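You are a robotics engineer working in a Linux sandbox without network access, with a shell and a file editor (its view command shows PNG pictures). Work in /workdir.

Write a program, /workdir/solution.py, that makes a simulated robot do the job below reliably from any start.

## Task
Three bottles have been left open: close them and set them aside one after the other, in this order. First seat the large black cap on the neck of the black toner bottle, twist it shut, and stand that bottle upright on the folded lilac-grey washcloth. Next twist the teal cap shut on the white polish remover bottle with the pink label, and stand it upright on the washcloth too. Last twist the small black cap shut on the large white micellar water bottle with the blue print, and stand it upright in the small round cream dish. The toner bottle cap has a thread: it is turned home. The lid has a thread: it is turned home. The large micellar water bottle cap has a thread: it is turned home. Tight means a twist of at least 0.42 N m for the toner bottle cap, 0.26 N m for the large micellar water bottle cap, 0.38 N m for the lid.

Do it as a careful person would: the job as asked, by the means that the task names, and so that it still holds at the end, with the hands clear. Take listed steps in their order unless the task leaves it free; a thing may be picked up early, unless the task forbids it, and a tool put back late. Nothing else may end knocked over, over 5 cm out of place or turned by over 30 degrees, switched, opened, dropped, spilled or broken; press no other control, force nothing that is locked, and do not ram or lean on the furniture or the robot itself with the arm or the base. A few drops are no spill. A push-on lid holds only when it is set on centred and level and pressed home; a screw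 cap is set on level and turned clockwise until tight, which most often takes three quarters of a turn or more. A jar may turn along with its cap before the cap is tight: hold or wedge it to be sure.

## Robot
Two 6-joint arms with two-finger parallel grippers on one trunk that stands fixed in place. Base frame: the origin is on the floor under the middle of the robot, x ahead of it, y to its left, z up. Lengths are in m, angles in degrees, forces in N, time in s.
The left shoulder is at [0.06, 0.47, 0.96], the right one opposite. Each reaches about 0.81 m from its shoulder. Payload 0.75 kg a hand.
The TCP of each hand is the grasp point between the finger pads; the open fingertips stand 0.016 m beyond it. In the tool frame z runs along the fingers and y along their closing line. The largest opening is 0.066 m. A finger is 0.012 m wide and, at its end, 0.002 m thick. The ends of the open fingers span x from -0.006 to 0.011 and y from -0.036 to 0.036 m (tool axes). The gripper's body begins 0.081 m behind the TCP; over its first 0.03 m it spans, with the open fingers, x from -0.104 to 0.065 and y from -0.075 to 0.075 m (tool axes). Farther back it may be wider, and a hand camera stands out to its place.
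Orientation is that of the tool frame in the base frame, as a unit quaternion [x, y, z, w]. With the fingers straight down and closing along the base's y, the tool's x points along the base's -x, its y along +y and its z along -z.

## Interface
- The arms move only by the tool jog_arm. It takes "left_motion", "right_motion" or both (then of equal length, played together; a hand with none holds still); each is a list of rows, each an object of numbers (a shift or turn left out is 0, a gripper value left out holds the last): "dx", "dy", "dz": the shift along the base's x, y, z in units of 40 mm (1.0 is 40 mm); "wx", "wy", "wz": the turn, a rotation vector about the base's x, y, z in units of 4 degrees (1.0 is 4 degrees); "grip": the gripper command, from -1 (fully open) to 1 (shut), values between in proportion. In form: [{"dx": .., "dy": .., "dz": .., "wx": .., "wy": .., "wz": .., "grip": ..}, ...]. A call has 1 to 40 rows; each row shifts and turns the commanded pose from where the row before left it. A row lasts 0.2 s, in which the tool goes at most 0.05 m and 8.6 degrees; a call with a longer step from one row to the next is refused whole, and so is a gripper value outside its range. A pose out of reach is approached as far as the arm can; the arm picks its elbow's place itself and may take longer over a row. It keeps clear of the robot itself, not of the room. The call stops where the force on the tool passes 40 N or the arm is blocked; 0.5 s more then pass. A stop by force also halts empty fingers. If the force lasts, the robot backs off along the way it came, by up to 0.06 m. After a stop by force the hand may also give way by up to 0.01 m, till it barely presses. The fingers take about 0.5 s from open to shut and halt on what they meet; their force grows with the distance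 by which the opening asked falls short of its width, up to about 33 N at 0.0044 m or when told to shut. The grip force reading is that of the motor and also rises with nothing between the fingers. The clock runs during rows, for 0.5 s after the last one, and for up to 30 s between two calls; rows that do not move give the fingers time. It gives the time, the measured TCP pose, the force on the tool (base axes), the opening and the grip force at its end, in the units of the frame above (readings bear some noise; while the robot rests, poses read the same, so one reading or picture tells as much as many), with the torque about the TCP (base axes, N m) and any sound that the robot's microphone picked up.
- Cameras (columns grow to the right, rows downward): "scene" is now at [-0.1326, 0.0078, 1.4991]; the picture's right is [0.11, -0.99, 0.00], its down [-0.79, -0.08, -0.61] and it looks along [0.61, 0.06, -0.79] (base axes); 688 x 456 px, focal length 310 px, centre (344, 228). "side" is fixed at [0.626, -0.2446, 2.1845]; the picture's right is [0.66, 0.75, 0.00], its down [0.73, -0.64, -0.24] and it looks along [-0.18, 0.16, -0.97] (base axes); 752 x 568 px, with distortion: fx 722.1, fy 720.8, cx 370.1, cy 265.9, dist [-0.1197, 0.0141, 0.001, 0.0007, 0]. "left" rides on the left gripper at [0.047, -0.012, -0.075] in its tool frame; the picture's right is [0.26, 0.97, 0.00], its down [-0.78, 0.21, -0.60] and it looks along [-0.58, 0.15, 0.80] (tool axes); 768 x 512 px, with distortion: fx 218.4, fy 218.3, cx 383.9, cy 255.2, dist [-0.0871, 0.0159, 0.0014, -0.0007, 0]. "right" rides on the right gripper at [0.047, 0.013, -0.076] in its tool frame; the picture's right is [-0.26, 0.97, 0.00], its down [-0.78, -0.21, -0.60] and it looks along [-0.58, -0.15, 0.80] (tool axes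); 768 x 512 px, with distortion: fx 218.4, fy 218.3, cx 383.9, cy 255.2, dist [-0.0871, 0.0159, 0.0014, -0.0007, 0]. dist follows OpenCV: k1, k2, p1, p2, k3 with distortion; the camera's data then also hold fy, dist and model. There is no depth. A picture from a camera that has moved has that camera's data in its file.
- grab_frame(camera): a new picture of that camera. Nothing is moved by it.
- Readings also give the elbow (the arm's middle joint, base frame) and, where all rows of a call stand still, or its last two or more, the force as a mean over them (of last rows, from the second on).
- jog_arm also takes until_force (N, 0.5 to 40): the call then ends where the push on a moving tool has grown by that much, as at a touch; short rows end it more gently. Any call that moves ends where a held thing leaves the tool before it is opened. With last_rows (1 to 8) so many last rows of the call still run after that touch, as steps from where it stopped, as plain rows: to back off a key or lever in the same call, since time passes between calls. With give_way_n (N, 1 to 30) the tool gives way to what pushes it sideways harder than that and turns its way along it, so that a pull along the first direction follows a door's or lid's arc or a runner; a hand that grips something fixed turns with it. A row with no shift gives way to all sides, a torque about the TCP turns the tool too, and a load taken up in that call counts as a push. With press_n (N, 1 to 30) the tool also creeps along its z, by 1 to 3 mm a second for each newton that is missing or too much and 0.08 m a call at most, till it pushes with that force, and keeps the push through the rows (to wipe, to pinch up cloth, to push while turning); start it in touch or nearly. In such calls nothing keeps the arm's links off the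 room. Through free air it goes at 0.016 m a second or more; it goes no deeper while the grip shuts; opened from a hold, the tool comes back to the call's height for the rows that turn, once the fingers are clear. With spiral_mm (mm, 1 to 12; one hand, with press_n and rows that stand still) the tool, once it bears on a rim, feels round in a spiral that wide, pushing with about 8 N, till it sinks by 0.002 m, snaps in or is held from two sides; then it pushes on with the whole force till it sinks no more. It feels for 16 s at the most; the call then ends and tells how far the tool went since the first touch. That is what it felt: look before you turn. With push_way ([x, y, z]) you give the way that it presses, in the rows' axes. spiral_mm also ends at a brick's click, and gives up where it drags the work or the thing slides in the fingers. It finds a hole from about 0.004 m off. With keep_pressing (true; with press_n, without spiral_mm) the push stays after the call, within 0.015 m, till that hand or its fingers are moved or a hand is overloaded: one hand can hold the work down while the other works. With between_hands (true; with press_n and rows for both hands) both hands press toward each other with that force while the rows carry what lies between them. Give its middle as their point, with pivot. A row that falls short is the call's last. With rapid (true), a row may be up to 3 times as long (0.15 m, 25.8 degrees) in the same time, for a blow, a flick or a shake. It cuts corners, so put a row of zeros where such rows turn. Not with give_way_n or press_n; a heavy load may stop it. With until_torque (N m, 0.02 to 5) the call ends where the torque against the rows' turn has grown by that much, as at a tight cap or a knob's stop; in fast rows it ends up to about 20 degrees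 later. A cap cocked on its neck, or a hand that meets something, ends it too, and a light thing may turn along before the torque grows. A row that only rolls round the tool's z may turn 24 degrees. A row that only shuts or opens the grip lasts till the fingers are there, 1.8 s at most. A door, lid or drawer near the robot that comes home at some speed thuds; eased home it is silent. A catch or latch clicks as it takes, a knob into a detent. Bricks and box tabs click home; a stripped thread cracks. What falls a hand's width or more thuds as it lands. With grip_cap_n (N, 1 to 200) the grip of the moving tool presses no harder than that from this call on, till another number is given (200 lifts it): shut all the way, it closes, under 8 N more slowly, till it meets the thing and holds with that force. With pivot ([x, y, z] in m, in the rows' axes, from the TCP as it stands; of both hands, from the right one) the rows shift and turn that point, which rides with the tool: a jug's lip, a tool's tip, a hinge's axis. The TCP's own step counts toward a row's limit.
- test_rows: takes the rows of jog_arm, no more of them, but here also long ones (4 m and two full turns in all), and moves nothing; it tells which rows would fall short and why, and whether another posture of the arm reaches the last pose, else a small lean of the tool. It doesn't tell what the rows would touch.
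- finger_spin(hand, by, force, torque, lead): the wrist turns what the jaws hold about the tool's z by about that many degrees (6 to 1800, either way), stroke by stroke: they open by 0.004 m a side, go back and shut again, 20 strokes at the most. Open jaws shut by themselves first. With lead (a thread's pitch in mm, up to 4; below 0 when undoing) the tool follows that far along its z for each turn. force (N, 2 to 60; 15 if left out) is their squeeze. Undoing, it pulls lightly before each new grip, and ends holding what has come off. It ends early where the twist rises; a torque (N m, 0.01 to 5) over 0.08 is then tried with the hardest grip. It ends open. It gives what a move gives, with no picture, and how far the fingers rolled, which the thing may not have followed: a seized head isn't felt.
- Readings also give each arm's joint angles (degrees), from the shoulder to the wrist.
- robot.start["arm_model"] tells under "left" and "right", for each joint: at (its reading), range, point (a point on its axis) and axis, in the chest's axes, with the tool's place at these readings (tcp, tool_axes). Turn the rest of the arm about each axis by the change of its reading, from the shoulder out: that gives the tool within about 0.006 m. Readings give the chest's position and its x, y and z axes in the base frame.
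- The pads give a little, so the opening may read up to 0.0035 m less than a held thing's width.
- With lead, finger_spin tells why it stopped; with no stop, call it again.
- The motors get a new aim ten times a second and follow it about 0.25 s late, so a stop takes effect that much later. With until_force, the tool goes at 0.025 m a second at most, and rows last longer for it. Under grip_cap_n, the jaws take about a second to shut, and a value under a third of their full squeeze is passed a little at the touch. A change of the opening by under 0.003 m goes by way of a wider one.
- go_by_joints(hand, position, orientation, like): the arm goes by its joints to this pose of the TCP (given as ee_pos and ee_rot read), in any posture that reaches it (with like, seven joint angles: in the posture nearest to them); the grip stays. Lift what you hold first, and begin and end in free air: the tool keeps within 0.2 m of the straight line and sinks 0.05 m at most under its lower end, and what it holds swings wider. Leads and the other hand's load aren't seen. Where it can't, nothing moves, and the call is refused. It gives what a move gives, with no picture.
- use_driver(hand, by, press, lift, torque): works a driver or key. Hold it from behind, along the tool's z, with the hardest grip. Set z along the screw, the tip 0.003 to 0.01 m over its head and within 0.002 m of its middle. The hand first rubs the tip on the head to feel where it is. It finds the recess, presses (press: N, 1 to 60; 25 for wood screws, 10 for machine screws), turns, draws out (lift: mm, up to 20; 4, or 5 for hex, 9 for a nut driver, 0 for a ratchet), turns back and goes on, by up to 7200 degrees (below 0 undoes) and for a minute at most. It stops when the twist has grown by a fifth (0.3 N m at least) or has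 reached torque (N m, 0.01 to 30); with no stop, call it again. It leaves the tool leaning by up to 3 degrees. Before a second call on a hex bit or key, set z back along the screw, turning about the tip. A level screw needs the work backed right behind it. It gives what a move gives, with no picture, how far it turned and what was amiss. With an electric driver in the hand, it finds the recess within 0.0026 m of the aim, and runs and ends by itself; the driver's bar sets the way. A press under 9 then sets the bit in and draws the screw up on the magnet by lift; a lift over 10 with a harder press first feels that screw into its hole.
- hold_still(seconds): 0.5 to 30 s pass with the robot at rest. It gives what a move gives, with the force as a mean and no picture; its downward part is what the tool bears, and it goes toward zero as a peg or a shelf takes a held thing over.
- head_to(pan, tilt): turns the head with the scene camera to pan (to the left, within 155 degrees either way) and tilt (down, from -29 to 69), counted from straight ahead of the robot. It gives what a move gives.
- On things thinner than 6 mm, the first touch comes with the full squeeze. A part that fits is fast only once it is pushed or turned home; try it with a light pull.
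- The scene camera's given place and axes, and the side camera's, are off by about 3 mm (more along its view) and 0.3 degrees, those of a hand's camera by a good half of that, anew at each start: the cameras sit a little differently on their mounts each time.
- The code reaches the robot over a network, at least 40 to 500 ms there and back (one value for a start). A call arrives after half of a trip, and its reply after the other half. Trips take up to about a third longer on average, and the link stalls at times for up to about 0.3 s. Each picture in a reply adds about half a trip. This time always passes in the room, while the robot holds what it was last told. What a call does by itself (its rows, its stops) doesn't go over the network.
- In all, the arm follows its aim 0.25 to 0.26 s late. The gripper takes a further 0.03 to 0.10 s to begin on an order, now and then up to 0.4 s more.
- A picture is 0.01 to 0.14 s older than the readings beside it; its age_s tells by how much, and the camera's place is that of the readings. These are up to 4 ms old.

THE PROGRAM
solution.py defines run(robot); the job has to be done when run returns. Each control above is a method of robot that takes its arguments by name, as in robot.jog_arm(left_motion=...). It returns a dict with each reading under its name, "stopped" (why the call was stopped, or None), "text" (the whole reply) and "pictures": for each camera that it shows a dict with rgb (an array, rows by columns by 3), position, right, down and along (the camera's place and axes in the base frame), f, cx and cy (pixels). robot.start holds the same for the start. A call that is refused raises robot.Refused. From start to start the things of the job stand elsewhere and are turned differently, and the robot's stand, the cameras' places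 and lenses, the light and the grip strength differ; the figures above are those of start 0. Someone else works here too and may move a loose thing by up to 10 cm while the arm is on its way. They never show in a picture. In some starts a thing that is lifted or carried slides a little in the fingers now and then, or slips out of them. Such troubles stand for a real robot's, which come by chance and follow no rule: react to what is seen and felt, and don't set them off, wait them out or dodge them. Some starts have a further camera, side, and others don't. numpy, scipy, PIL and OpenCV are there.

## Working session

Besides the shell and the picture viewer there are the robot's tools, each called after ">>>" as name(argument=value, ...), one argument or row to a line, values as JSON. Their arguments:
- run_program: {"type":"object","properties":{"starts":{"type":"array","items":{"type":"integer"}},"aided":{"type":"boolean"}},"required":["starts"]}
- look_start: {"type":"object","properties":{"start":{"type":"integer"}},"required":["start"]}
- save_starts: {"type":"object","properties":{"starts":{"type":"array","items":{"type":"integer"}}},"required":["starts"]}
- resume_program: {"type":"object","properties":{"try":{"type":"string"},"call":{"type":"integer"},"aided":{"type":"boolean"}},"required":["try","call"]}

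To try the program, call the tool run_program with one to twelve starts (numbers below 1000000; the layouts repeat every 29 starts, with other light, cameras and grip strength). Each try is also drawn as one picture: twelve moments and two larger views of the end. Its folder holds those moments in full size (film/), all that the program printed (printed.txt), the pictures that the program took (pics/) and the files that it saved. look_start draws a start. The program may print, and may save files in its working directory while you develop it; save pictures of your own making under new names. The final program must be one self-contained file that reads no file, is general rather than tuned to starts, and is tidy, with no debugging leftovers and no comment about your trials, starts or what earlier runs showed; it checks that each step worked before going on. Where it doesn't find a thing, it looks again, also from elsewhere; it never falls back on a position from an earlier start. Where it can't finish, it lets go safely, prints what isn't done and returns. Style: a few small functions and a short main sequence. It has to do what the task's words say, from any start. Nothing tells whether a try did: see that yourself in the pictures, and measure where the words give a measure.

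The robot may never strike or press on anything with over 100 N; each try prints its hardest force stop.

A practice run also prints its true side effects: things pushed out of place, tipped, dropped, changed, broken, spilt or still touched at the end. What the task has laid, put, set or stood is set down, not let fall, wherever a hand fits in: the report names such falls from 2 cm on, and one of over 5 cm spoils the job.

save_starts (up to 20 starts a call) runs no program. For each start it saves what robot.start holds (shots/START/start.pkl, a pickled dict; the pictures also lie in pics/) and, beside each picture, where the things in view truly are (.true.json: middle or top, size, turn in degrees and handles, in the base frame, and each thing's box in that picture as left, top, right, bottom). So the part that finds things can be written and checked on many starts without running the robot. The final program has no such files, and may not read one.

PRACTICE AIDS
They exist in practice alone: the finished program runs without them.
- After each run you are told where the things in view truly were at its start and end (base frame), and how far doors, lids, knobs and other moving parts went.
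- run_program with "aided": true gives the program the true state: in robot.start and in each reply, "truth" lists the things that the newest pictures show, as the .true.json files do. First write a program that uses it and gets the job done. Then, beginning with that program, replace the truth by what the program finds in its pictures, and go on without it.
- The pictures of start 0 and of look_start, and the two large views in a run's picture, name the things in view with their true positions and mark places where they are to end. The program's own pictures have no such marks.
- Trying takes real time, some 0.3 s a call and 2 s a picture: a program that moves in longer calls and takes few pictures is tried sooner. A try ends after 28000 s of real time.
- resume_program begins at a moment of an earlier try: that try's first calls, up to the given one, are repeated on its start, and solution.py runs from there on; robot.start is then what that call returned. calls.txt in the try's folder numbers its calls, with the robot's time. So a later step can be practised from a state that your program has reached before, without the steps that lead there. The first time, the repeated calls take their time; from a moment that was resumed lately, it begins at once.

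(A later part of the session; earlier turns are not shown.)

```bash
cd /workdir && cat src/30_view.py src/35_find.py dev/debug.py dev/exp_seat.py; cat t.sh s.sh l.sh build.sh sub.py; ls; ls runs | tail -5
```

```text
class View:
    """A picture with its camera."""

    def __init__(self, picture, camera):
        self.camera, self.image = camera, picture["rgb"].astype(np.float32)
        self.given = (np.array(picture["position"], float),
                      Rotation.from_matrix(np.c_[picture["right"], picture["down"], picture["along"]]).as_matrix())
        self.eye, self.axes = self.given
        self.focal = np.array([picture["f"], picture.get("fy", picture["f"])])
        self.centre = np.array([picture["cx"], picture["cy"]]) - 0.5
        self.dist = np.array(picture.get("dist", np.zeros(5)), float)
        self.free = np.ones(self.image.shape[:2], np.uint8)
        smooth = cv2.GaussianBlur(self.image, (0, 0), 1.0)
        gx, gy = cv2.Sobel(smooth, cv2.CV_32F, 1, 0) / 8, cv2.Sobel(smooth, cv2.CV_32F, 0, 1) / 8
        xx, yy, xy = (gx * gx).sum(2), (gy * gy).sum(2), (gx * gy).sum(2)
        self.directions = np.dstack([xx - yy, 2 * xy]) / (xx + yy + 100)[..., None]

    def project(self, points):
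        seen = (points - self.eye) @ self.axes
        x, y = (seen[..., k] / np.maximum(seen[..., 2], 1e-3) for k in (0, 1))
        k1, k2, p1, p2, k3 = self.dist
        r2 = x * x + y * y
        gain = 1 + r2 * (k1 + r2 * (k2 + r2 * k3))
        u = x * gain + 2 * p1 * x * y + p2 * (r2 + 2 * x * x)
        v = y * gain + 2 * p2 * x * y + p1 * (r2 + 2 * y * y)
        return np.clip(np.stack([u, v], -1) * self.focal + self.centre, -5000, 5000)

    def cover(self, corners):
        """Mark what lies behind a convex body as hidden."""
        points = filled(corners)
        points = points[(points - self.eye) @ self.axes[:, 2] > 0.005]
        if len(points):
            cv2.fillConvexPoly(self.free, cv2.convexHull(self.project(points).astype(np.int32)), 0)

    def hide(self, arms):
        """Mark what lies behind these arms as hidden, and nothing else."""
        self.free[:] = 1
        for arm in arms:
            for part in arm.parts(self.camera):
                self.cover(part)

    def at(self, image, points):
        return sample(image, self.project(points))

    def contour(self, thing, others=()):
        """The visible outline: points, their pixels, normals and weights, and the share that is visible."""
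        points, tangents = thing.outline(self.eye)
        shown = (self.at(self.free, points) > 0) & ~thing.hides(points, self.eye, -0.0003)
        for other in others:
            if other.name != thing.name:
                shown &= ~other.hides(points, self.eye, 0.001)
        points = points[shown]
        pixels = self.project(points)
        step = self.project(points + 0.001 * tangents[shown]) - pixels
        return points, pixels, unit(step)[:, ::-1] * [-1, 1], np.minimum(1, length(step)), shown.mean()

    def edges(self, pixels, normals, reach):
        """How far along each normal the nearest clear edge lies, and how clear it is (0 to 1)."""
        steps = np.arange(-reach - 1, reach + 1.1, 0.5)
        across = np.linspace(-1.4, 1.4, 5)[:, None] * (normals[:, ::-1] * [1, -1])[:, None, None]
        strip = sample(self.image, pixels[:, None, None] + steps[:, None, None] * normals[:, None, None] + across)
        strip = strip.mean(2)
        change, steps = length(strip[:, 2:] - strip[:, :-2]), steps[2:-2]
        before, here, after = change[:, :-2], change[:, 1:-1], change[:, 2:]
        peaks = here * ((here >= before) & (here >= after))
        best = np.arange(len(pixels)), np.argmax(np.sqrt(peaks) * np.exp(-0.5 * (steps / reach) ** 2), 1)
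        fine = 0.25 * (before - after)[best] / np.minimum((before - 2 * here + after)[best], -1e-6)
        return steps[best[1]] + np.clip(fine, -0.25, 0.25), np.minimum(1, peaks[best] / 50)

    def measure(self, thing, others, reach):
        """For the visible outline: pixel offsets to the edges, their change with a twist of the
        thing about the origin, the edges' clarity and the points' weights."""
        points, pixels, normals, weights, _ = self.contour(thing, others)
        if not len(points):
            return np.zeros(0), np.zeros((0, 6)), np.zeros(0), np.zeros(0)
        offsets, clarity = self.edges(pixels, normals, reach)
        slope = np.stack([((self.project(points + 1e-4 * e) - pixels) * normals).sum(1) / 1e-4 for e in (X, Y, Z)], 1)
        return offsets, np.c_[slope, np.cross(points, slope)], clarity, weights

    def match(self, thing, others=()):
        """The share of the visible outline that lies on edges of its own direction."""
        points, pixels, normals, weights, _ = self.contour(thing, others)
        if not len(points):
            return 0
        field = sample(self.edge_field(1.0), pixels)
        aligned = (field * doubled(normals)).sum(1) > 0.01 + 0.6 * length(field)
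        return np.average(aligned & (np.abs(self.edges(pixels, normals, 3)[0]) < 1.2), weights=weights)

    def edge_field(self, blur):
        """Edge directions (as doubled angles) of about unit size, spread over a few pixels."""
        return cv2.GaussianBlur(self.directions * self.free[..., None], (0, 0), blur)

    def agreement(self, field, places, normals, weights):
        """How well an outline fits the edge field at each of many places."""
        return (self.at(field, places) * doubled(normals)).sum(2) @ weights / (weights.sum() + 1e-9)


def doubled(normals):
    return np.c_[normals[:, 0] ** 2 - normals[:, 1] ** 2, 2 * normals[:, 0] * normals[:, 1]]


def sample(image, pixels):
    table = np.asarray(pixels, np.float32).reshape(len(pixels), -1, 2)
    return cv2.remap(image, table, None, cv2.INTER_LINEAR).reshape(pixels.shape[:-1] + image.shape[2:])


def twist_about(point):
    """The matrix that turns a shift and turn about point into one about the origin."""
    matrix = np.eye(6)
    matrix[:3, 3:] = np.cross(point, np.eye(3)).T
    return matrix


def robust_step(slopes, offsets, weights, prior, drift, reach):
    """One least-squares step that discounts stray edges. Returns the step and the information after it."""
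    step = np.zeros(len(drift))
    for scale in np.maximum(0.5, reach / np.array([1, 2, 4, 4])):
        trust = 0.3 * weights / (1 + ((offsets - slopes @ step) / scale) ** 2) ** 2
        information = slopes.T @ (slopes * trust[:, None]) + prior
        step = np.linalg.solve(information, slopes.T @ (trust * offsets) - prior @ drift)
    return step, information


def fit(view, thing, spread, others=(), reaches=(6, 4, 3, 2, 2)):
    """Move one thing onto its outline in a view whose camera is taken as known."""
    first, prior = thing.pose.copy(), np.diag(np.array(spread) ** -2.0)
    for reach in reaches:
        offsets, slopes, clarity, weights = view.measure(thing, others, reach)
        slopes = slopes @ twist_about(thing.foot)[:, :5]
        thing.pose += robust_step(slopes, offsets, weights * clarity, prior, thing.pose - first, reach)[0]
    return view.match(thing, others)


class Counter:
    """The counter top, found by its corner: it is light against the dark cupboard below."""

    def __init__(self, view):
        light = np.log(cv2.GaussianBlur(view.image[..., 2], (0, 0), 1) + 10)
        steps = np.linspace(0.01, 0.3, 20)
        inner, outer = (np.r_[grid([side], steps), grid(steps, [side])] - COUNTER_THICKNESS * Z for side in (0.005, -0.005))
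        corners = grid(np.arange(0.1, 0.45, 0.004), np.arange(-0.3, 0.15, 0.004), [COUNTER_HEIGHT])
        found = []
        for axes in turn(np.outer(np.arange(-55, -34, 2) * DEG, Z)):
            inside, outside = (corners[:, None] + points @ axes.T for points in (inner, outer))
            seen = view.at(view.free, inside) * view.at(view.free, outside)
            score = (np.clip(view.at(light, inside) - view.at(light, outside), -1, 1.5) * seen).mean(1)
            found.append((score.max(), corners[score.argmax()], axes))
        score, self.corner, self.axes = max(found, key=lambda item: item[0])
        if score < 0.4:
            raise Trouble("the counter was not found")

    def margin(self, points):
        """How far the points are from the counter's edges and from the sink."""
        flat = ((points - self.corner) @ self.axes)[..., :2]
        return np.minimum(flat.min(-1), (length((flat - SINK_MIDDLE) / SINK_RADII) - 1) * SINK_RADII.mean())

    def places(self, step, margin):
        """Places on the near side of the sink."""
        flat = grid(np.arange(0, 0.5, step), np.arange(0, 0.4, step))
        places = flat[flat[:, :2].min(1) < 0.22] @ self.axes.T + self.corner
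        return places[self.margin(places) > margin]


def colour_maps(view, counter):
    """How strongly (0 to 1) each pixel shows each colour, with the counter taken as grey."""
    places = counter.places(0.01, 0.01)
    grey = np.median(view.at(view.image, places)[view.at(view.free, places) > 0], 0)
    red, green, blue = np.log((cv2.GaussianBlur(view.image, (0, 0), 0.8) + 3) / (grey + 3)).transpose(2, 0, 1)
    light = (red + green + blue) / 3
    pale = light > -0.6
    lilac = np.clip(pale * (np.minimum(red, blue) - green) / 0.035, 0, 1)
    maps = {"black": -light / 0.9, "dim": 0.4 - light / 0.4, "white": 0.1 + light / 0.3 - 0.5 * lilac,
            "teal": (green - red) / 0.15, "cream": pale * (red - blue) / 0.15, "lilac": lilac,
            "bluish": pale * (0.6 + (blue - red) / 0.08), "reddish": pale * (0.6 + (red - blue) / 0.08)}
    return {name: np.where(view.free, np.clip(value, 0, 1), UNSEEN).astype(np.float32) for name, value in maps.items()}


class Cloth:
    """The washcloth, found by its colour."""

    def __init__(self, view, counter):
        lilac = colour_maps(view, counter)["lilac"]
        middles = grid(np.arange(-0.03, 0.2, 0.005), np.arange(0.2, 0.6, 0.005), [CLOTH_THICKNESS])
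        middles = middles @ counter.axes.T + counter.corner
        sheet = grid(*(np.arange(0.005, size, 0.01) - size / 2 for size in CLOTH_SIZE))
        found = []
        for axes in counter.axes @ turn(np.outer(np.arange(60, 121, 5) * DEG, Z)):
            score = view.at(lilac, middles[:, None] + sheet @ axes.T).mean(1)
            found.append((score.max(), middles[score.argmax()], axes))
        score, self.middle, self.axes = max(found, key=lambda item: item[0])
        if score < UNSEEN + 0.1:
            raise Trouble("the washcloth was not found")

    def distance(self, point):
        return (np.abs((point - self.middle) @ self.axes)[:2] - CLOTH_SIZE / 2).max()


def search(views, counter, thing, others):
    """Look all over the counter for a thing. Returns how like it the best place is, and that place."""
    steps, places = np.arange(-0.0135, 0.015, 0.003), counter.places(0.03, -0.015)
    shifts = grid(steps, steps) @ counter.axes.T
    feet, scores = places[:, None] + shifts, np.zeros((len(places), len(shifts)))
    for view in copy.deepcopy(views):
        for other in others:
            view.cover(other.rings(0.003))
        field, colours = view.edge_field(1.0), colour_maps(view, counter)
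        for i, place in enumerate(places):
            points, _, normals, weights, shown = view.contour(thing.moved(place))
            if shown > 0.3:
                score = view.agreement(field, shifts[:, None] + points[::2], normals[::2], weights[::2]) * shown
                for colour, radius, height in thing.marks:
                    score *= view.at(colours[colour], feet[i, :, None] + (ring(radius, 10) + height * Z) / 1000).mean(1)
                scores[i] += score / len(views)
    scores *= counter.margin(feet) > 0
    return scores.max(), feet.reshape(-1, 3)[scores.argmax()]




# ---- development only ----
import pickle, functools, traceback
np.set_printoptions(precision=4, suppress=True, linewidth=220)
TRUE_NAME={"toner bottle":"toner bottle","polish remover bottle":"polish remover bottle","micellar water bottle":"large micellar water bottle","dish":"trinket dish","large black cap":"toner bottle cap","teal cap":"lid","small black cap":"large micellar water bottle cap"}
EXTRA=False; VIEWS=[]; TRUTH={}; LOG=[]; NCALL=[0]; LOGF=open('log.txt','w',buffering=1)
def say(*a): print(*a,file=LOGF)
def mm(v): return (np.asarray(v)*1e3).round(1)
class Spy:
    def __init__(s,robot): s.r=robot; s.start=robot.start; s.Refused=robot.Refused; s.take(robot.start)
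    def take(s,r):
        for t in r.get('truth',[]):
            o=TRUTH.get(t['name']); TRUTH[t['name']]=dict(t,n=NCALL[0])
            if 'left_ee_pos' in r: s.hands=[np.array(r[h+'_ee_pos']) for h in ('left','right')]
            if o and 'centre' in t and length(np.subtract(t['centre'],o['centre']))>0.005 and min(length(h-t['centre']) for h in s.hands)>0.1: say(f'#{NCALL[0]} MOVED',t['name'],o['centre'],f"(#{o['n']})",t['centre'],t.get('tilt'))
    def __getattr__(s,name):
        def call(**k):
            r=getattr(s.r,name)(**k); NCALL[0]+=1; s.take(r)
            if name=='grab_frame': return r
            h=k.get('hand') or ('left' if 'left_motion' in k else 'right')
            opts=' '.join(f"{a[0].upper()}{len(b)}{'g' if 'grip' in b[0] else ''}" if 'motion' in a else f'{a}={b}' for a,b in k.items() if a not in('hand','position','orientation','like'))
            extra=[l for l in r['text'].split('\n') if l.split(':')[0] not in s.start and 'joints allow' not in l and 'mean force' not in l and 'stops so far' not in l]
            say(f"#{NCALL[0]} {r['t']:.0f}s {name if name!='jog_arm' else ''}{opts} p",r[h+'_ee_pos'],'F',r[h+'_ft_force'],'T',r[h+'_torque'],'o',r[h+'_opening'],r[h+'_finger_force'],'q',r[h+'_joint angles'][4:],*extra,*(['STOP',r['stopped']] if r['stopped'] else []))
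            return r
        return call
def error_of(t):
    T=TRUTH.get(TRUE_NAME[t.name])
    if not T: return ''
    return f"err{mm(t.at(T['size'][2]/2)-T['centre'])} yaw {T['yaw']:.0f} tilt {T['tilt']} z{T['foot_top_z']}"+('' if T['n']>=NCALL[0] else f" (at #{T['n']})")
def draw(view,things,tag=''):
    im=(view.image*(.75+.25*view.free[...,None])).astype(np.uint8); im=cv2.resize(im,None,fx=2,fy=2,interpolation=cv2.INTER_CUBIC)
    for t in things:
        for u in view.contour(t,things)[1]:
            cv2.circle(im,tuple(np.round((u*2+.5)*16).astype(int).tolist()),8,(0,255,0),-1,cv2.LINE_AA,4)
    cv2.imwrite(f'fit_{NCALL[0]:03d}_{view.camera}{tag}.jpg',im[:,:,::-1],[1,80])
_update=World.update
def update(self,view,*a,**k):
    arm=self.arms.get(view.camera); p0=arm.tcp if arm else view.eye; R0=view.axes
    r=_update(self,view,*a,**k); self.last_view=view; m=self.matches
    say(f'#{NCALL[0]} LOOK',view.camera,'shift',mm((arm.tcp if arm else view.eye)-p0),Rotation.from_matrix(view.axes@R0.T).as_rotvec(degrees=True).round(1),' '.join(f'{t.name[:3]}={v:.2f}' for t,v in m.items()),*(((arm.joint_error/DEG).round(1),mm(arm.mount_error)) if arm else ()))
    draw(view,self.known+self.carried())
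    record(self,view)
    return r
def record(self,view):
    VIEWS.append(dict(n=NCALL[0],cam=view.camera,eye=view.eye,axes=view.axes,focal=view.focal,centre=view.centre,dist=view.dist,img=cv2.imencode('.png',view.image.astype(np.uint8),[16,1])[1],free=cv2.imencode('.png',view.free)[1],known=copy.deepcopy(self.known),carried=copy.deepcopy(self.carried()),truth=dict(TRUTH),tcp={k:(a.tcp,a.axes,a.opening) for k,a in self.arms.items()}))
World.update=update
_inspect=World.inspect
def inspect(self,thing,*a):
    ok=_inspect(self,thing,*a); arm,f,ax=self.riding[thing]; o=self.known+self.carried()
    say('  HELD',thing.name,ok,f'{self.last_view.match(thing,o):.2f}',mm(f),ax.round(3),'foot',thing.foot,error_of(thing)); draw(self.last_view,o)
    if arm is self.left and EXTRA:
        v=self.picture('left'); record(self,v); draw(v,o)
    return ok
World.inspect=inspect
_follow=Arm.follow
def follow(self,path,touching=False):
    q0=self.angles.copy(); c0=self.command.copy(); _follow(self,path)
    LOG.append((NCALL[0],self.side,q0,c0,np.array(path),self.angles.copy(),touching,self.opening))
    say('     miss',mm(self.tcp-chain(self.side,path[-1]+self.joint_error)[0]),((self.angles-path[-1])/DEG).round(2))
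Arm.follow=follow
_search=search
def search(views,counter,thing,others):
    r=_search(views,counter,thing,others); say('  SEARCH',thing.name,len(views),round(r[0],3),r[1],error_of(thing.moved(r[1])))
    if len(views)>1: pickle.dump(([{k:(v.astype(np.uint8) if k=='image' else v) for k,v in w.__dict__.items() if k!='directions'} for w in views],counter.__dict__),open(f'views_{NCALL[0]:03d}.pkl','wb'))
    return r
LOST=[]
def save_world(w):
    d=dict(state=w.state,cov=w.covariance,arms={k:{x:(y.name if isinstance(y,Thing) else y) for x,y in a.__dict__.items() if x not in('robot','other','joint_error')} for k,a in w.arms.items()},things={k:{x:y for x,y in t.__dict__.items() if x!='pose'} for k,t in w.things.items()},known=[t.name for t in w.known],riding={t.name:(r[0].side,*r[1:]) for t,r in w.riding.items()},counter=w.counter.__dict__,cloth=w.cloth and w.cloth.__dict__)
    pickle.dump(d,open(f'world_{NCALL[0]:03d}.pkl','wb'))
def load_world(robot,path):
    d=pickle.load(open(path,'rb')); w=World(robot); w.state[:]=d['state']; w.covariance=d['cov']
    w.things={k:w.things[k] for k in d['things']}
    for k,v in d['things'].items(): w.things[k].__dict__.update(v)
    for k,v in d['arms'].items(): w.arms[k].__dict__.update(v); w.arms[k].busy_with=w.things.get(v['busy_with'])
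    w.known=[w.things[k] for k in d['known']]; w.riding={w.things[k]:(w.arms[r[0]],*r[1:]) for k,r in d['riding'].items()}
    w.counter=Counter.__new__(Counter); w.counter.__dict__.update(d['counter']); w.cloth=Cloth.__new__(Cloth); w.cloth.__dict__.update(d['cloth'] or {})
    return w
def traced(f):
    @functools.wraps(f)
    def g(*a,**k):
        ts=[x for x in a if isinstance(x,Thing)] or [x.busy_with for x in a if isinstance(x,Arm) and x.busy_with]
        say(f'>> {f.__name__} #{NCALL[0]}',*[t.name for t in ts])
        if f.__name__ in ('seat','stand','work_on','free_hands'): save_world(a[0])
        try: r=f(*a,**k)
        except Trouble as e:
            say(f'!! {f.__name__} #{NCALL[0]}',e)
            if f.__name__=='survey':
                LOST.append(1)
                if len(LOST)>1: raise RuntimeError('lost')
            raise
        say(f'<< {f.__name__} #{NCALL[0]}','' if r is None else str(r).replace('\n',''),*[f'| {t.name[:3]} {t.foot} {error_of(t)}' for t in ts])
        return r
    return g
for _n in 'survey take let_go set_down carry bring fetch_cap seat tighten stand work_place route find_cloth free_hands put_away work_on feel_for_neck close pick_place free_place'.split():
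    if _n in globals(): globals()[_n]=traced(globals()[_n])
_run=run
def run(robot):
    try: _run(Spy(robot))
    except Exception: say(traceback.format_exc()); print('CRASH',traceback.format_exc()[-150:])
    pickle.dump([dict(v,known=[t.__dict__ for t in v['known']],carried=[t.__dict__ for t in v['carried']]) for v in VIEWS],open('looks.pkl','wb'))
    pickle.dump(LOG,open('moves.pkl','wb'))

rng=np.random.default_rng(1); BIAS=np.zeros(3); _way=way_to_neck; CUR=[]
def way_to_neck(w,b,c): return _way(w,b,c)+BIAS
_press=Arm.press
def press(self,*a,**k):
    _press(self,*a,**k)
    if CUR:
        w,b,c,out=CUR; d=-_way(w,b,c)*1e3; r=self.outward(b.foot)
        out.append(f"{'S' if k else 'p'}({d@r:.1f} {d@np.cross(Z,r):.1f} {-d[2]:.0f})")
Arm.press=press
_seat=seat
def seat(w,b,c):
    _seat(w,b,c); R=w.right; r=R.outward(b.foot)
    for i in range(7):
        R.move(R.tcp+(_way(w,b,c)[2]+.018)*Z,step=.008); w.note(b,b.foot,[0.002, 0.002, 0.0005, DEG, DEG],b.axis); w.inspect(c)
        e=rng.normal(0,1.3,2); BIAS[:]=(e[0]*r+e[1]*np.cross(Z,r))/1e3
        R.settle(R.tcp+way_to_neck(w,b,c)+.005*Z); d=-_way(w,b,c)*1e3; CUR[:]=w,b,c,[]
        ok=feel_for_neck(w,b,c); print(c.name[:3],e.round(1),f'({d@r:.1f} {d@np.cross(Z,r):.1f})',*CUR[3],ok,TRUTH[TRUE_NAME[c.name]]['tilt']); CUR.clear(); BIAS[:]=0
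    if not ok: _seat(w,b,c)
# troubles and disturbances of a run
for f in /workdir/runs/$1*/log.txt; do echo == $f; grep 'MOVED\|^!!\|heard\|STOP\|HELD.*False\|left the\|out of reach' $f | grep -v 'torque grew' | awk '/^!!/{if($3==l)next; l=$3}1' | sed 's/  */ /g; s/ p \[.* q \[[^]]*\]//' | cut -c1-${2:-170} | head -${3:-25}; done
# summary of a run's log: s.sh RUN [from-call]
for f in /workdir/runs/$1*/log.txt; do echo == $f; awk -v n=${2:-0} '{if(match($0,/#[0-9]+/)){c=substr($0,RSTART+1,RLENGTH-1)+0; if(c>=n) on=1}} on' $f | grep -v '^#[0-9]* [0-9]*s.*\]$\|miss\|^>>\|LOOK\|<< let_go\|<< bring\|<< route\|<< carry\|<< fetch\|^ *File\|^ *[~^]' | sed 's/  */ /g' | cut -c1-200; done
# l.sh RUN from to
awk -v a=$2 -v b=$3 '{if(match($0,/^#[0-9]+/)) c=substr($0,2,RLENGTH-1)+0} c>=a&&c<=b' /workdir/runs/$1*/log.txt | grep -v "${5:-LOOK}\|^<< \(let_go\|bring\|carry\|close\|stand\|route\|free_h\|put_a\)\|^>> \(route\|free_p\|bring\)\|^!! \(bring\|close\|stand\|free_h\|put_a\)" | sed 's/  */ /g; s/\[ /[/g; s/, / /g; s/press_n=4 push_way=.0 0 -1./PRESS/; s/ T \[[^ ]* [^ ]* \([^]]*\)\]/ T\1/; s/\([^0-9]\)0\./\1./g' | awk '/^ miss/{sub(/\] \[.*/,"]"); printf "%s",$0; next}{printf "\n%s",$0}' | cut -c1-${4:-170}; echo
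cd /workdir; cat src/*.py > lib.py; cat src/*.py dev/debug.py > solution.py; python3 -c "import lib"
def sub(p,*pairs):
    import glob
    p=glob.glob(f'/workdir/src/{p}*')[0] if '/' not in p else '/workdir/'+p
    s=open(p).read()
    for a,b in pairs:
        assert s.count(a)==1,(p,s.count(a),a); s=s.replace(a,b)
    open(p,'w').write(s)
V.pkl
a1.py
a10.py
a11.py
a12.py
a13.py
a14.py
a15.py
a16.py
a2.py
a3.py
a4.py
a5.py
a6.py
a7.py
a8.py
a9.py
build.sh
dev
ds.py
e1.py
e2.py
e3.py
j1.py
kin.py
l.sh
lib.py
m.py
m1.txt
m2.txt
m_scene.png
m_side.png
mock.py
old
p1.py
p2.py
p3.py
p4.py
pics
runs
s.sh
shots
solution.py
src
start0
sub.py
t.sh
tools.py
v.png
v1.png
v2.png
vis.py
022_start4
022_start5
022_start7
023_start4
023_start8
```

```bash
cd /workdir && cat runs/023_start4/printed.txt | cut -c1-200 | head -80; sh l.sh 023_start4 105 124 220
```

```text
lar [0.4 1.1] (1.4 1.6) p(1.6 2.2 21) False 0
lar [ 0.4 -1.7] (1.6 -2.3) p(0.3 -2.3 10) True 1
lar [1.2 0.6] (0.7 1.8) p(1.2 0.8 11) True 1
lar [-0.7  0.8] (-0.3 0.5) p(-0.3 0.6 9) True 1
lar [0.5 0.4] (1.5 -0.5) p(1.7 0.1 7) True 1
lar [0.  0.7] (-0.1 0.2) p(0.7 0.1 10) True 1
lar [-1.  -0.2] (-0.5 0.5) p(-1.3 0.5 17) False 1
Trouble: the large black cap did not screw home
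lar [-0.6  0.8] (-0.4 0.0) p(-2.0 0.9 17) False 1
lar [ 0.1 -0.4] (0.8 -0.2) p(0.1 -0.1 11) True 1
lar [-1.  -0.3] (-0.6 -0.4) p(-0.8 0.2 8) True 2
lar [ 0.  -0.4] (-0.6 -0.4) p(-0.2 -0.0 7) True 2
lar [1.7 1.3] (2.0 1.1) p(3.0 3.1 18) False 2
lar [-3.5 -2.5] (-3.2 -3.7) p(-3.8 -2.3 15) True 3
lar [-0.2 -0.5] (-0.5 -0.3) p(-0.9 0.8 16) True 2
Trouble: the large black cap did not screw home
lar [0.3 0.3] (0.8 0.2) p(-0.0 -0.3 11) True 1
lar [ 2.8 -1.4] (3.9 -1.7) p(3.1 -0.4 10) True 0
lar [-0.5  2.7] (-0.2 3.3) p(-0.1 3.0 12) True 1
lar [0.8 0.9] (0.1 1.9) p(0.5 0.1 11) True 1
lar [-0.7 -2.1] (-0.4 -1.5) p(-1.1 -2.3 11) True 2
lar [0.2 0.1] (0.5 0.2) p(0.4 -0.7 11) True 2
lar [-1.6 -0.9] (-2.0 -0.6) p(-1.8 -0.4 15) True 3
Trouble: the large black cap did not screw home
lar [-0.1 -1.2] (0.9 -1.7) p(2.6 -0.5 10) True 1
lar [-0.1  0.1] (-0.2 0.3) p(-0.5 0.7 11) True 1
lar [ 0.  -0.7] (-1.2 -0.5) p(3.4 -1.0 7) True 1
lar [0.8 1.2] (0.9 1.3) p(1.8 0.5 9) True 0
lar [ 0.4 -1.1] (0.2 -1.8) p(1.6 -0.0 10) True 0
lar [ 1.  -0.7] (1.2 -0.3) p(2.6 -0.3 13) True 1
lar [ 1.1 -1.4] (1.6 -1.4) p(1.4 -1.9 8) True 2
Trouble: the large black cap did not screw home
lar [ 1.2 -0. ] (2.2 -0.3) p(2.0 -0.4 11) True 0
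lar [-1.6 -0.4] (-0.9 0.3) p(-0.9 -1.0 11) True 0
lar [0.1 0.4] (0.2 0.3) p(1.7 -0.1 7) True 5
lar [-1.3 -1.4] (-0.3 -1.2) p(0.0 -1.5 6) p(-0.3 -1.3 6) True 7
lar [ 0.3 -0.6] (1.2 -1.2) p(0.9 -0.8 6) p(0.9 -0.6 6) p(0.8 -0.5 6) S(3.5 0.8 7) True 1
lar [0.3 1. ] (0.5 0.9) p(0.3 0.6 6) True 1
lar [-2.1  0.3] (-2.0 0.1) p(-2.9 0.2 16) True 0
Trouble: the large black cap did not screw home
lar [ 1.6 -0.4] (2.6 -0.1) p(2.5 0.0 7) True 2
lar [-1.1  1. ] (-0.8 1.6) p(-0.0 0.9 15) True 1
lar [0.3 1.2] (0.8 2.1) p(0.7 0.2 8) True 0
lar [-0.4 -1.9] (-0.1 -2.1) p(0.4 -1.0 6) True 1
lar [-0.1 -0.6] (0.5 -0.2) p(-0.3 -0.4 7) True 1
lar [1.  0.3] (0.9 0.3) p(0.6 0.1 7) True 1
lar [-2.1 -1.6] (-2.8 -1.6) p(-1.6 -0.9 15) True 2
Trouble: the large black cap did not screw home
lar [1.1 0.9] (-0.0 1.1) p(3.5 0.1 12) True 7
lar [-0.8 -0. ] (-0.6 -0.3) p(-1.8 -0.3 12) True 5
lar [0.6 0.6] (0.7 0.2) p(-0.0 0.4 9) True 6
lar [1.1 0.3] (1.3 -0.5) p(2.4 -0.6 10) True 1
lar [-0.1 -0.3] (-0.8 -0.6) p(-0.5 1.1 10) True 1
lar [ 1.4 -2.9] (1.1 -3.9) p(2.1 -0.6 16) True 1
lar [-0.2  0. ] (-0.3 -0.9) p(2.3 0.7 10) True 1
tea [-1.9  0.4] (-0.3 0.5) p(2.8 0.6 -1) p(-2.5 0.5 6) p(-2.2 0.6 11) True 1
tea [-0.8  1.1] (-0.4 1.2) p(-1.1 0.9 -2) p(0.4 0.5 0) p(0.2 0.6 0) S(0.0 -0.7 0) p(0.5 0.2 0) False 1
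tea [-0.2  0.9] (-0.5 2.1) p(-0.0 1.9 0) p(-0.3 1.4 0) p(-0.5 0.4 11) True 1
tea [1.6 0.5] (0.9 0.8) p(2.1 0.1 -2) p(2.4 -0.2 11) True 1
tea [-1.1 -2. ] (-2.1 -2.0) p(0.7 -2.3 -2) p(-0.0 -2.2 0) p(-0.8 -2.2 0) S(-1.8 -3.2 1) p(-1.7 -3.9 1) False 3
tea [ 2.3 -0.1] (1.8 0.3) p(4.8 0.3 0) p(4.5 0.3 0) p(2.7 0.5 0) S(1.0 1.2 12) True 0
tea [-0.9  0.2] (-1.4 -0.0) p(1.5 0.3 1) p(1.6 0.6 1) p(1.1 0.7 1) S(-3.9 0.4 12) True 3
sma [-0.2  1.1] (1.0 0.9) p(0.9 0.8 -1) p(0.4 0.9 -1) p(-0.5 0.8 -1) S(0.0 0.4 0) p(0.8 1.5 -0) False 4
sma [0. 0.] (-0.2 -0.4) p(0.7 -0.9 -0) p(0.7 -0.8 -0) p(0.4 -0.6 -0) S(0.5 1.0 -0) p(0.3 1.1 -0) False 2
sma [-0.9  0.6] (-1.6 0.4) p(-0.4 -0.0 -1) p(-0.3 0.1 -1) p(-0.7 0.6 -0) S(0.3 -0.1 0) p(-0.1 -0.1 0) False 5
sma [-1.3  0.9] (-1.2 2.1) p(-0.3 1.6 -1) p(-0.4 1.2 -1) p(-0.7 0.8 -1) S(0.2 0.8 -1) p(0.5 0.6 -0) False 3
sma [ 2. -2.] (2.1 -1.8) p(2.7 -2.3 -2) p(2.1 -2.3 -2) p(1.8 -2.2 -2) S(0.6 -1.7 9) True 1
sma [-3.2  0.8] (-2.8 -0.3) p(-2.5 0.3 -1) p(-3.0 0.8 -1) p(-3.2 1.2 -1) S(-3.8 1.3 -1) p(-3.6 1.2 -0) False 3
sma [ 3.3 -1.3] (2.2 -1.6) p(2.8 -1.2 9) True 1

#105 168s R2 p [.3279 -.1704 1.0175] F [11.5 13.7 4.9] T-.02 o .0372 32.8 q [-.4 83.4 -168.3] miss [.6 1.4 4.4]
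#106 168s R1 p [.3276 -.1725 1.0119] F [1.8 2.8 7.2] T-.03 o .0372 32.5 q [-.2 82.6 -168.4] miss [.3 -.7 -1.2]
>> feel_for_neck #106 toner bottle large black cap
#107 172s R12 PRESS p [.3281 -.1721 .9986] F [5.1 4.4 11.8] T-.02 o .0372 33.0 q [-.2 79.9 -168.5]
<< feel_for_neck #107 True | ton [.336 -.1783 .82 ] err[4.3 -3.3 -1. ] yaw 53 tilt 1 z[.821 .978] | lar [.3311 -.1758 .9664] err[2.1 -1.6 -.6] yaw -8 tilt 1 z[.966 1.007]
#108 173s R4 p [.3281 -.1741 1.0249] F [-.8 -.6 -9.7] T-.02 o .0372 33.1 q [-.9 85.5 -168.6] miss [-.1 -2.1 -1.2]
 HELD large black cap True .81 [1.1 -1.2 33.4] [-.042 -.033 -.999] foot [.3311 -.1781 .9928] err[2. -2.9 -1.3] yaw -8 tilt 2 z[.993 1.035]
#110 175s R2 p [.3277 -.1734 1.0142] F [1.5 .6 5.3] T.04 o .0372 33.1 q [-.5 82.8 -168.8] miss [1.4 .1 1.2]
#111 176s R1 p [.3263 -.173 1.0128] F [-.1 .6 3.3] T.0 o .0372 33.0 q [-.2 83.0 -168.7] miss [-. .5 -.2]
>> feel_for_neck #111 toner bottle large black cap
#112 179s R12 PRESS p [.3256 -.1738 .9906] F [4.2 3.8 8.5] T-.01 o .0372 32.9 q [-.2 78.5 -168.7]
<< feel_for_neck #112 False | ton [.3357 -.1784 .82 ] err[4.8 -2.5 -3. ] yaw 53 tilt 1 z[.823 .979] | lar [.3286 -.1773 .9585] err[2.6 -2.3 -.5] yaw -8 tilt 1 z[.959 .999]
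>> seat #112 toner bottle large black cap
#113 180s R5 p [.3238 -.1749 1.0295] F [-.6 .1 -9.7] T-.08 o .0372 32.7 q [-.4 86.2 -168.8] miss [-1.9 -1.1 -.5]
#115 182s R1 p [.3273 -.172 1.0276] F [-2.8 -2.6 3.3] T-.01 o .0372 32.7 q [-.6 85.1 -168.8] miss [.7 .6 1.6]
 HELD large black cap True .80 [1.5 -1. 34. ] [-.039 -.038 -.998] foot [.331 -.1755 .9949] err[2.7 -2.4 -.1] yaw -8 tilt 1 z[.995 1.036]
#117 184s R2 p [.3252 -.1726 1.0158] F [11.7 12.5 4.5] T.08 o .0372 33.0 q [-.4 83.4 -168.7] miss [-.4 .4 2.2]
>> feel_for_neck #117 toner bottle large black cap
#118 187s R12 PRESS p [.3253 -.1725 .9979] F [10.6 11.4 11.5] T.02 o .0372 33.1 q [-.4 78.6 -168.7]
<< feel_for_neck #118 True | ton [.3354 -.1783 .82 ] err[3.4 -3.4 -1. ] yaw 53 tilt 1 z[.82 .977] | lar [.3292 -.1755 .9653] err[2.9 -1.7 -.8] yaw -8 tilt 2 z[.966 1.007]
<< seat #118 | ton [.3354 -.1783 .82 ] err[3.4 -3.4 -1. ] yaw 53 tilt 1 z[.82 .977] | lar [.3292 -.1755 .9653] err[2.9 -1.7 -.8] yaw -8 tilt 2 z[.966 1.007]
>> tighten #118 large black cap
#119 202s R40 press_n=4 until_torque=.15 p [.3266 -.1731 .9852] F [2.4 1.4 15.6] T.04 o .0372 32.5 q [-.8 74.5 167.8]
#120 210s R40 p [.327 -.1734 .985] F [-.6 -2.8 13.4] T-.13 o .0372 33.2 q [-.6 73.6 -167.5]
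!! tighten #120 the large black cap did not screw home
!! work_on #120 the large black cap did not screw home
>> free_hands #120
#121 212s R7 p [.3303 -.173 1.0216] F [-.9 -.2 -9.0] T-.02 o .0372 33.4 q [-.4 84.5 -167.4] miss [3.2 .3 -17. ]
>> put_away #121 toner bottle
>> let_go #121 toner bottle
#122 213s L2 p [.3372 -.1804 .9119] F [3.7 -5.1 -2.0] T-.07 o .0394 29.9 q [.9 -21.6 -1.6] miss [-1.3 -.2 -. ]
#123 216s L4g p [.3372 -.1804 .9118] F [.0 .8 -.2] T-.06 o .0658 .1 q [.9 -21.6 -1.6]
#124 217s L4 p [.3134 -.1277 .9229] F [8.1 -15.1 -7.4] T-.05 o .0658 .1 q [.1 -28.7 -1.4] miss [-.5 -2.4 .9]
```

```bash
cd /workdir && sh l.sh 023_start4 121 135 220 XXX; ls runs/023_start4 | head -60 | tr '\n' ' '; for f in runs/0{14,2}*/log.txt; do echo $f; grep -B3 -A1 '>> tighten.*large' $f | grep -v '<< seat\|>> tigh' | sed 's/  */ /g; s/\[ /[/g' | cut -c1-230 | head -3; done
```

```text
#121 212s R7 p [.3303 -.173 1.0216] F [-.9 -.2 -9.0] T-.02 o .0372 33.4 q [-.4 84.5 -167.4] miss [3.2 .3 -17. ]
>> put_away #121 toner bottle
>> let_go #121 toner bottle
#122 213s L2 p [.3372 -.1804 .9119] F [3.7 -5.1 -2.0] T-.07 o .0394 29.9 q [.9 -21.6 -1.6] miss [-1.3 -.2 -. ]
#123 216s L4g p [.3372 -.1804 .9118] F [.0 .8 -.2] T-.06 o .0658 .1 q [.9 -21.6 -1.6]
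#124 217s L4 p [.3134 -.1277 .9229] F [8.1 -15.1 -7.4] T-.05 o .0658 .1 q [.1 -28.7 -1.4] miss [-.5 -2.4 .9]
#125 218s L1 p [.312 -.125 .925] F [7.6 -15.3 -7.3] T-.03 o .0658 .1 q [.1 -28.9 -1.5] miss [-1.9 .3 .5]
#126 220s L10 p [.2402 .0464 .9341] F [6.1 -10.0 -8.4] T-.12 o .0658 .1 q [-.8 -49.7 -.7] miss [-.2 -.9 9.1]
#127 224s L13 p [.5 .4735 1.0177] F [-10.8 -2.1 -1.2] T.02 o .0658 .1 q [.0 -31.3 -1.6] miss [.2 -.1 7.2]
>> put_away #127 large black cap
#128 LOOK right shift [. -.1 . ] [-. -. .] dis=1.00 tea=.91 sma=.93 mic=.65 pol=.84 ton=.39 [-1. -.3 .1 .5 .4 .2] [1.5 .5 -1. ]
 HELD large black cap True .80 [1.2 -1.2 32.9] [-.011 -.028 -1. ] foot [.3345 -.176 .9948] err[2.8 -1.9 -.2] yaw -10 tilt 0 z[.995 1.036]
<< free_place #128 [.2794 -.1107 .82 ] | lar [.3345 -.176 .9948] err[2.8 -1.9 -.2] yaw -10 tilt 0 z[.995 1.036]
>> carry #128 large black cap
#129 230s R3 p [.3291 -.1722 1.0539] F [-1.9 -3.5 -8.9] T.02 o .0372 32.9 q [-.4 90.4 -167.3] miss [-2.1 .3 2.4]
#130 LOOK right shift [. .2 -. ] [.1 -. . ] dis=.98 tea=.91 sma=.94 mic=.68 pol=.87 ton=.42 [-1. -.3 .1 .5 .3 .2] [1.5 .5 -1. ]
 HELD large black cap True .79 [.6 -1.4 33.1] [-.02 -.018 -1. ] foot [.3316 -.1758 1.0222] err[2.1 -2.9 -.8] yaw -10 tilt 1 z[1.023 1.063]
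#131 233s R10 p [.3027 -.1412 1.0505] F [-4.6 -6.6 -2.4] T.04 o .0372 33.0 q [-.5 91.1 -98.7] miss [-1. -1.2 -1.2]
#132 LOOK right shift [-.4 .5 -.2] [.1 .1 . ] dis=.99 tea=.82 sma=.94 ton=.65 [-1. -.3 .1 .6 .3 .2] [1.5 .5 -1. ]
 HELD large black cap True .87 [-.1 -1.4 32.6] [-.003 -.02 -1. ] foot [.3061 -.1446 1.0191] err[4.4 -2.1 -.9] yaw -73 tilt 1 z[1.019 1.06]
#133 237s R10 p [.2752 -.1074 1.0517] F [-7.2 -16.3 -9.3] T.02 o .0372 32.9 q [-.7 91.3 -30.0] miss [-.1 .1 .4]
#134 LOOK right shift [.2 .1 .5] [. -.1 . ] sma=.97 mic=.62 pol=.78 ton=.49 [-1. -.3 .1 .5 .3 .2] [1.5 .5 -1. ]
 HELD large black cap True .90 [-1.7 -.3 32.4] [-.011 -.019 -1. ] foot [.2796 -.1098 1.0211] err[4.8 -1.7 .1] yaw -136 tilt 1 z[1.021 1.061]
>> set_down #134 large black cap
#135 243s R25 p [.2761 -.107 .8569] F [2.1 3.9 7.2] T-.01 o .0372 33.4 q [-.4 58.1 -29.8] miss [1.8 1.9 .4]

calls.txt film film.png fit_008_scene.jpg fit_010_right.jpg fit_012_right.jpg fit_014_right.jpg fit_016_right.jpg fit_018_right.jpg fit_023_right.jpg fit_031_right.jpg fit_033_right.jpg fit_035_right.jpg fit_037_right.jpg fit_043_right.jpg fit_045_right.jpg fit_047_right.jpg fit_050_right.jpg fit_056_right.jpg fit_058_left.jpg fit_060_left.jpg fit_062_left.jpg fit_063_left.jpg fit_071_right.jpg fit_073_right.jpg fit_079_right.jpg fit_084_right.jpg fit_089_right.jpg fit_094_right.jpg fit_099_right.jpg fit_1000_right.jpg fit_1002_left.jpg fit_1004_left.jpg fit_1006_left.jpg fit_1010_left.jpg fit_1019_right.jpg fit_1021_right.jpg fit_1026_right.jpg fit_1035_right.jpg fit_1044_right.jpg fit_104_right.jpg fit_1053_right.jpg fit_1061_right.jpg fit_1069_right.jpg fit_1077_right.jpg fit_1093_scene.jpg fit_1095_scene.jpg fit_1097_scene.jpg fit_1099_scene.jpg fit_109_right.jpg fit_1100_scene.jpg fit_1115_scene.jpg fit_1117_right.jpg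 fit_1119_right.jpg fit_1121_right.jpg fit_114_right.jpg fit_116_right.jpg fit_128_right.jpg fit_130_right.jpg fit_132_right.jpg runs/014_start0/log.txt
runs/014_start1/log.txt
#92 LOOK right shift [-0.1 0.1 0. ] [0. 0. 0.] dis=0.95 sma=0.95 mic=0.81 ton=0.59 [-1.1 -0.3 -0. 3.3 1. 0.9] [0. 1. -0.5]
 HELD large black cap True 0.87 [0.6 1.9 36.4] [-0.009 -0.007 -1. ] foot [0.4228 -0.1957 0.9653] err[-2.6 0.1 -0.7] yaw 17 tilt 1 z[0.965, 1.006]
#93 118s R2 p [0.4253, -0.1949, 0.9992] F [4.1, 3.4, 1.9] T [-0.02, -0.19, 0.07] o 0.0381 32.8 q [-3.3, 82.9, -153.5]
runs/014_start2/log.txt
#60 LOOK right shift [-0.2 -0. 0.1] [0. 0. -0.] dis=0.99 sma=0.83 mic=0.88 pol=0.82 ton=0.54 [0.6 0.3 -0.4 -0.5 2.3 -1.5] [0. 1.5 -0.5]
 HELD large black cap True 0.90 [1.9 1.2 36.6] [-0.025 -0.012 -1. ] foot [0.3262 -0.1603 0.9639] err[-7.6 1.4 -1.1] yaw -23 tilt 0 z[0.965, 1.006]
#61 82s R2 p [0.3295, -0.1576, 1.0001] F [2.6, 1.9, 18.1] T [-0.36, 0.26, 0.06] o 0.0384 32.8 q [0.1, 77.9, -153.2]
runs/014_start3/log.txt
runs/014_start4/log.txt
runs/014_start5/log.txt
#59 LOOK right shift [-0. -0.1 -0. ] [-0. 0. 0.] dis=1.00 sma=0.89 mic=0.93 pol=0.96 ton=0.58 [-1.1 0.1 -0. 2.4 2.1 -2.6] [-0.5 -1.5 -1. ]
 HELD large black cap True 0.87 [-2.4 0.4 33.4] [-0.013 -0.005 -1. ] foot [0.3827 -0.1818 0.965 ] err[-6.7 0.1 -1. ] yaw -9 tilt 1 z[0.965, 1.006]
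#60 111s R2 p [0.389, -0.176, 0.9995] F [12.3, 11.4, 9.7] T [-0.54, 0.5, 0.0] o 0.0372 32.7 q [-2.7, 80.0, -153.6]
runs/020_start2/log.txt
runs/020_start3/log.txt
runs/020_start4/log.txt
runs/020_start6/log.txt
runs/021_start2/log.txt
#133 LOOK right shift [-0.3 -0. 0.1] [0. 0. -0.] dis=0.99 sma=0.72 mic=0.86 pol=0.81 ton=0.50 [0.3 0.3 -0.5 -0.5 2.3 -1.8] [-0.5 1.5 -0.5]
 HELD large black cap True 0.64 [-7.3 -0.5 37.4] [0.089 0.029 -0.996] foot [0.3217 -0.1633 0.952 ] err[-11.4 -2.6 -6.1] yaw 174 tilt 0 z[0.958, 0.998]
#134 210s R40 press_n=4 until_torque=0.15 p [0.3315, -0.1559, 0.9851] F [-2.6, -4.2, 12.5] T [-0.4, 0.33, 0.13] o 0.0372 33.0 q [0.7, 76.3, 167.8]
runs/021_start3/log.txt
#81 LOOK right shift [-0. 0.2 -0.1] [0. -0. 0.] dis=0.99 sma=0.80 mic=0.74 pol=0.71 ton=0.51 [-0.4 -0.1 -0. 2.4 -0.8 0.6] [-1.5 0.5 -0.5]
 HELD large black cap True 0.89 [-1.1 1.3 32.6] [-0.002 -0.008 -1. ] foot [0.3728 -0.1344 0.9655] err[2.5 1.5 -0.5] yaw -9 tilt 2 z[0.965, 1.007]
#82 135s R40 press_n=4 until_torque=0.15 p [0.3736, -0.1398, 0.9936] F [3.2, 5.2, 2.8] T [-0.26, 0.42, -0.51] o 0.0372 33.4 q [-2.9, 84.5, 82.7] stopped in row 32 (right hand): the torque grew by the amount asked; the commanded po
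runs/021_start4/log.txt
#97 LOOK right shift [-0.1 -0.3 0. ] [-0. 0. -0.] dis=0.88 sma=0.93 mic=0.77 pol=0.75 ton=0.53 [-0.8 -0.2 -0.1 0.5 0.6 0.4] [1.5 1. -0.5]
 HELD large black cap True 0.78 [1.2 -0.7 33.6] [-0.014 -0.018 -1. ] foot [0.3408 -0.1794 0.9656] err[2.4 -1.3 0.6] yaw -10 tilt 0 z[0.965, 1.006]
#98 151s R40 press_n=4 until_torque=0.15 p [0.3378, -0.1785, 0.9944] F [-1.4, 0.8, 1.2] T [-0.49, 0.0, -0.38] o 0.0372 32.8 q [-1.1, 78.5, 81.4] stopped in row 31 (right hand): the torque grew by the amount asked; the commanded po
runs/021_start6/log.txt
#52 LOOK right shift [-0.2 -0.1 0.1] [0. 0.1 0. ] dis=0.99 sma=0.97 mic=0.95 pol=0.78 ton=0.50 [-1.3 -0.5 0.4 2.6 0.3 3.9] [1. 0.5 -1. ]
 HELD large black cap True 0.78 [-0.4 -2.1 35.3] [-0.019 -0.016 -1. ] foot [0.3724 -0.1671 0.9648] err[-2.3 1. -0.2] yaw 5 tilt 0 z[0.965, 1.006]
#53 93s R40 press_n=4 until_torque=0.15 p [0.3741, -0.1652, 0.9958] F [6.3, 6.3, 7.0] T [-0.5, 0.48, -0.4] o 0.0374 32.5 q [-3.0, 81.7, 85.2] stopped in row 32 (right hand): the torque grew by the amount asked; the commanded pose 
runs/022_start4/log.txt
#105 LOOK right shift [0. 0. -0.] [0. -0. -0.] dis=0.91 sma=0.92 mic=0.77 pol=0.79 ton=0.49 [-0.7 -0.3 0.1 0.6 0.4 0.5] [1.5 1. -0.5]
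 HELD large black cap True 0.82 [-0.4 -1. 31.3] [-0.002 0.003 -1. ] foot [0.3364 -0.1833 0.965 ] err[1.2 -1.3 -1. ] yaw -10 tilt 1 z[0.965, 1.006]
#106 168s R40 press_n=4 until_torque=0.15 p [0.3349, -0.1801, 0.9914] F [-1.8, -0.1, 0.5] T [-0.25, -0.05, -0.41] o 0.0372 33.0 q [-0.7, 78.2, 84.0] stopped in row 32 (right hand): the torque grew by the amount asked; the commande
runs/022_start5/log.txt
#57 LOOK right shift [-0.1 -0.1 -0.1] [-0. 0. -0.] dis=0.98 sma=0.86 mic=0.88 ton=0.50 [-1.2 0.1 -0. 2.3 2. -2.7] [-1. -1.5 -1. ]
 HELD large black cap True 0.89 [-2.6 -0.3 34.9] [-0.041 -0.009 -0.999] foot [0.3813 -0.1851 0.9652] err[-6.7 -0.7 -0.9] yaw -11 tilt 2 z[0.965, 1.006]
#58 123s R40 press_n=4 until_torque=0.15 p [0.3871, -0.1792, 0.998] F [0.0, 1.5, 2.4] T [-0.24, 0.25, -0.39] o 0.0372 32.9 q [-2.2, 77.5, 81.9] stopped in row 31 (right hand): the torque grew by the amount asked; the commanded pos
runs/022_start7/log.txt
#57 LOOK right shift [-0.2 -0.1 0.1] [-0. 0. -0.] dis=0.99 sma=0.79 mic=0.91 pol=0.69 ton=0.37 [0.1 -0.1 -0.1 -0.3 -1.8 -1.5] [3. -1.5 -2. ]
 HELD large black cap True 0.79 [0. -2.6 33.5] [-0.023 0.004 -1. ] foot [0.3224 -0.1665 0.9653] err[6. 1.2 -0.7] yaw -7 tilt 1 z[0.965, 1.006]
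#58 109s R40 press_n=4 until_torque=0.15 p [0.3192, -0.1749, 0.9945] F [-1.8, 0.0, 0.7] T [-0.19, -0.16, -0.41] o 0.0371 32.8 q [-0.2, 81.1, 83.5] stopped in row 32 (right hand): the torque grew by the amount asked; the commanded 
runs/023_start4/log.txt
#118 187s R12 press_n=4 push_way=[0, 0, -1] p [0.3253, -0.1725, 0.9979] F [10.6, 11.4, 11.5] T [-0.42, 0.34, 0.02] o 0.0372 33.1 q [-0.4, 78.6, -168.7]
<< feel_for_neck #118 True | ton [0.3354 -0.1783 0.82 ] err[3.4 -3.4 -1. ] yaw 53 tilt 1 z[0.82, 0.977] | lar [0.3292 -0.1755 0.9653] err[2.9 -1.7 -0.8] yaw -8 tilt 2 z[0.966, 1.007]
#119 202s R40 press_n=4 until_torque=0.15 p [0.3266, -0.1731, 0.9852] F [2.4, 1.4, 15.6] T [-0.38, 0.43, 0.04] o 0.0372 32.5 q [-0.8, 74.5, 167.8]
runs/023_start8/log.txt
>> feel_for_neck #101 toner bottle large black cap
#102 210s R12 press_n=4 push_way=[0, 0, -1] p [0.3879, -0.181, 1.0007] F [13.1, 12.1, 8.3] T [-0.34, 0.49, -0.01] o 0.0374 29.9 q [3.9, 82.2, -169.0]
<< feel_for_neck #102 True | ton [0.3927 -0.1793 0.8199] err[-0. -1.9 -3.1] yaw 46 tilt 2 z[0.822, 0.98] | lar [0.3895 -0.1806 0.9681] err[-1. 0.2 0.1] yaw 16 tilt 2 z[0.967, 1.009]
```

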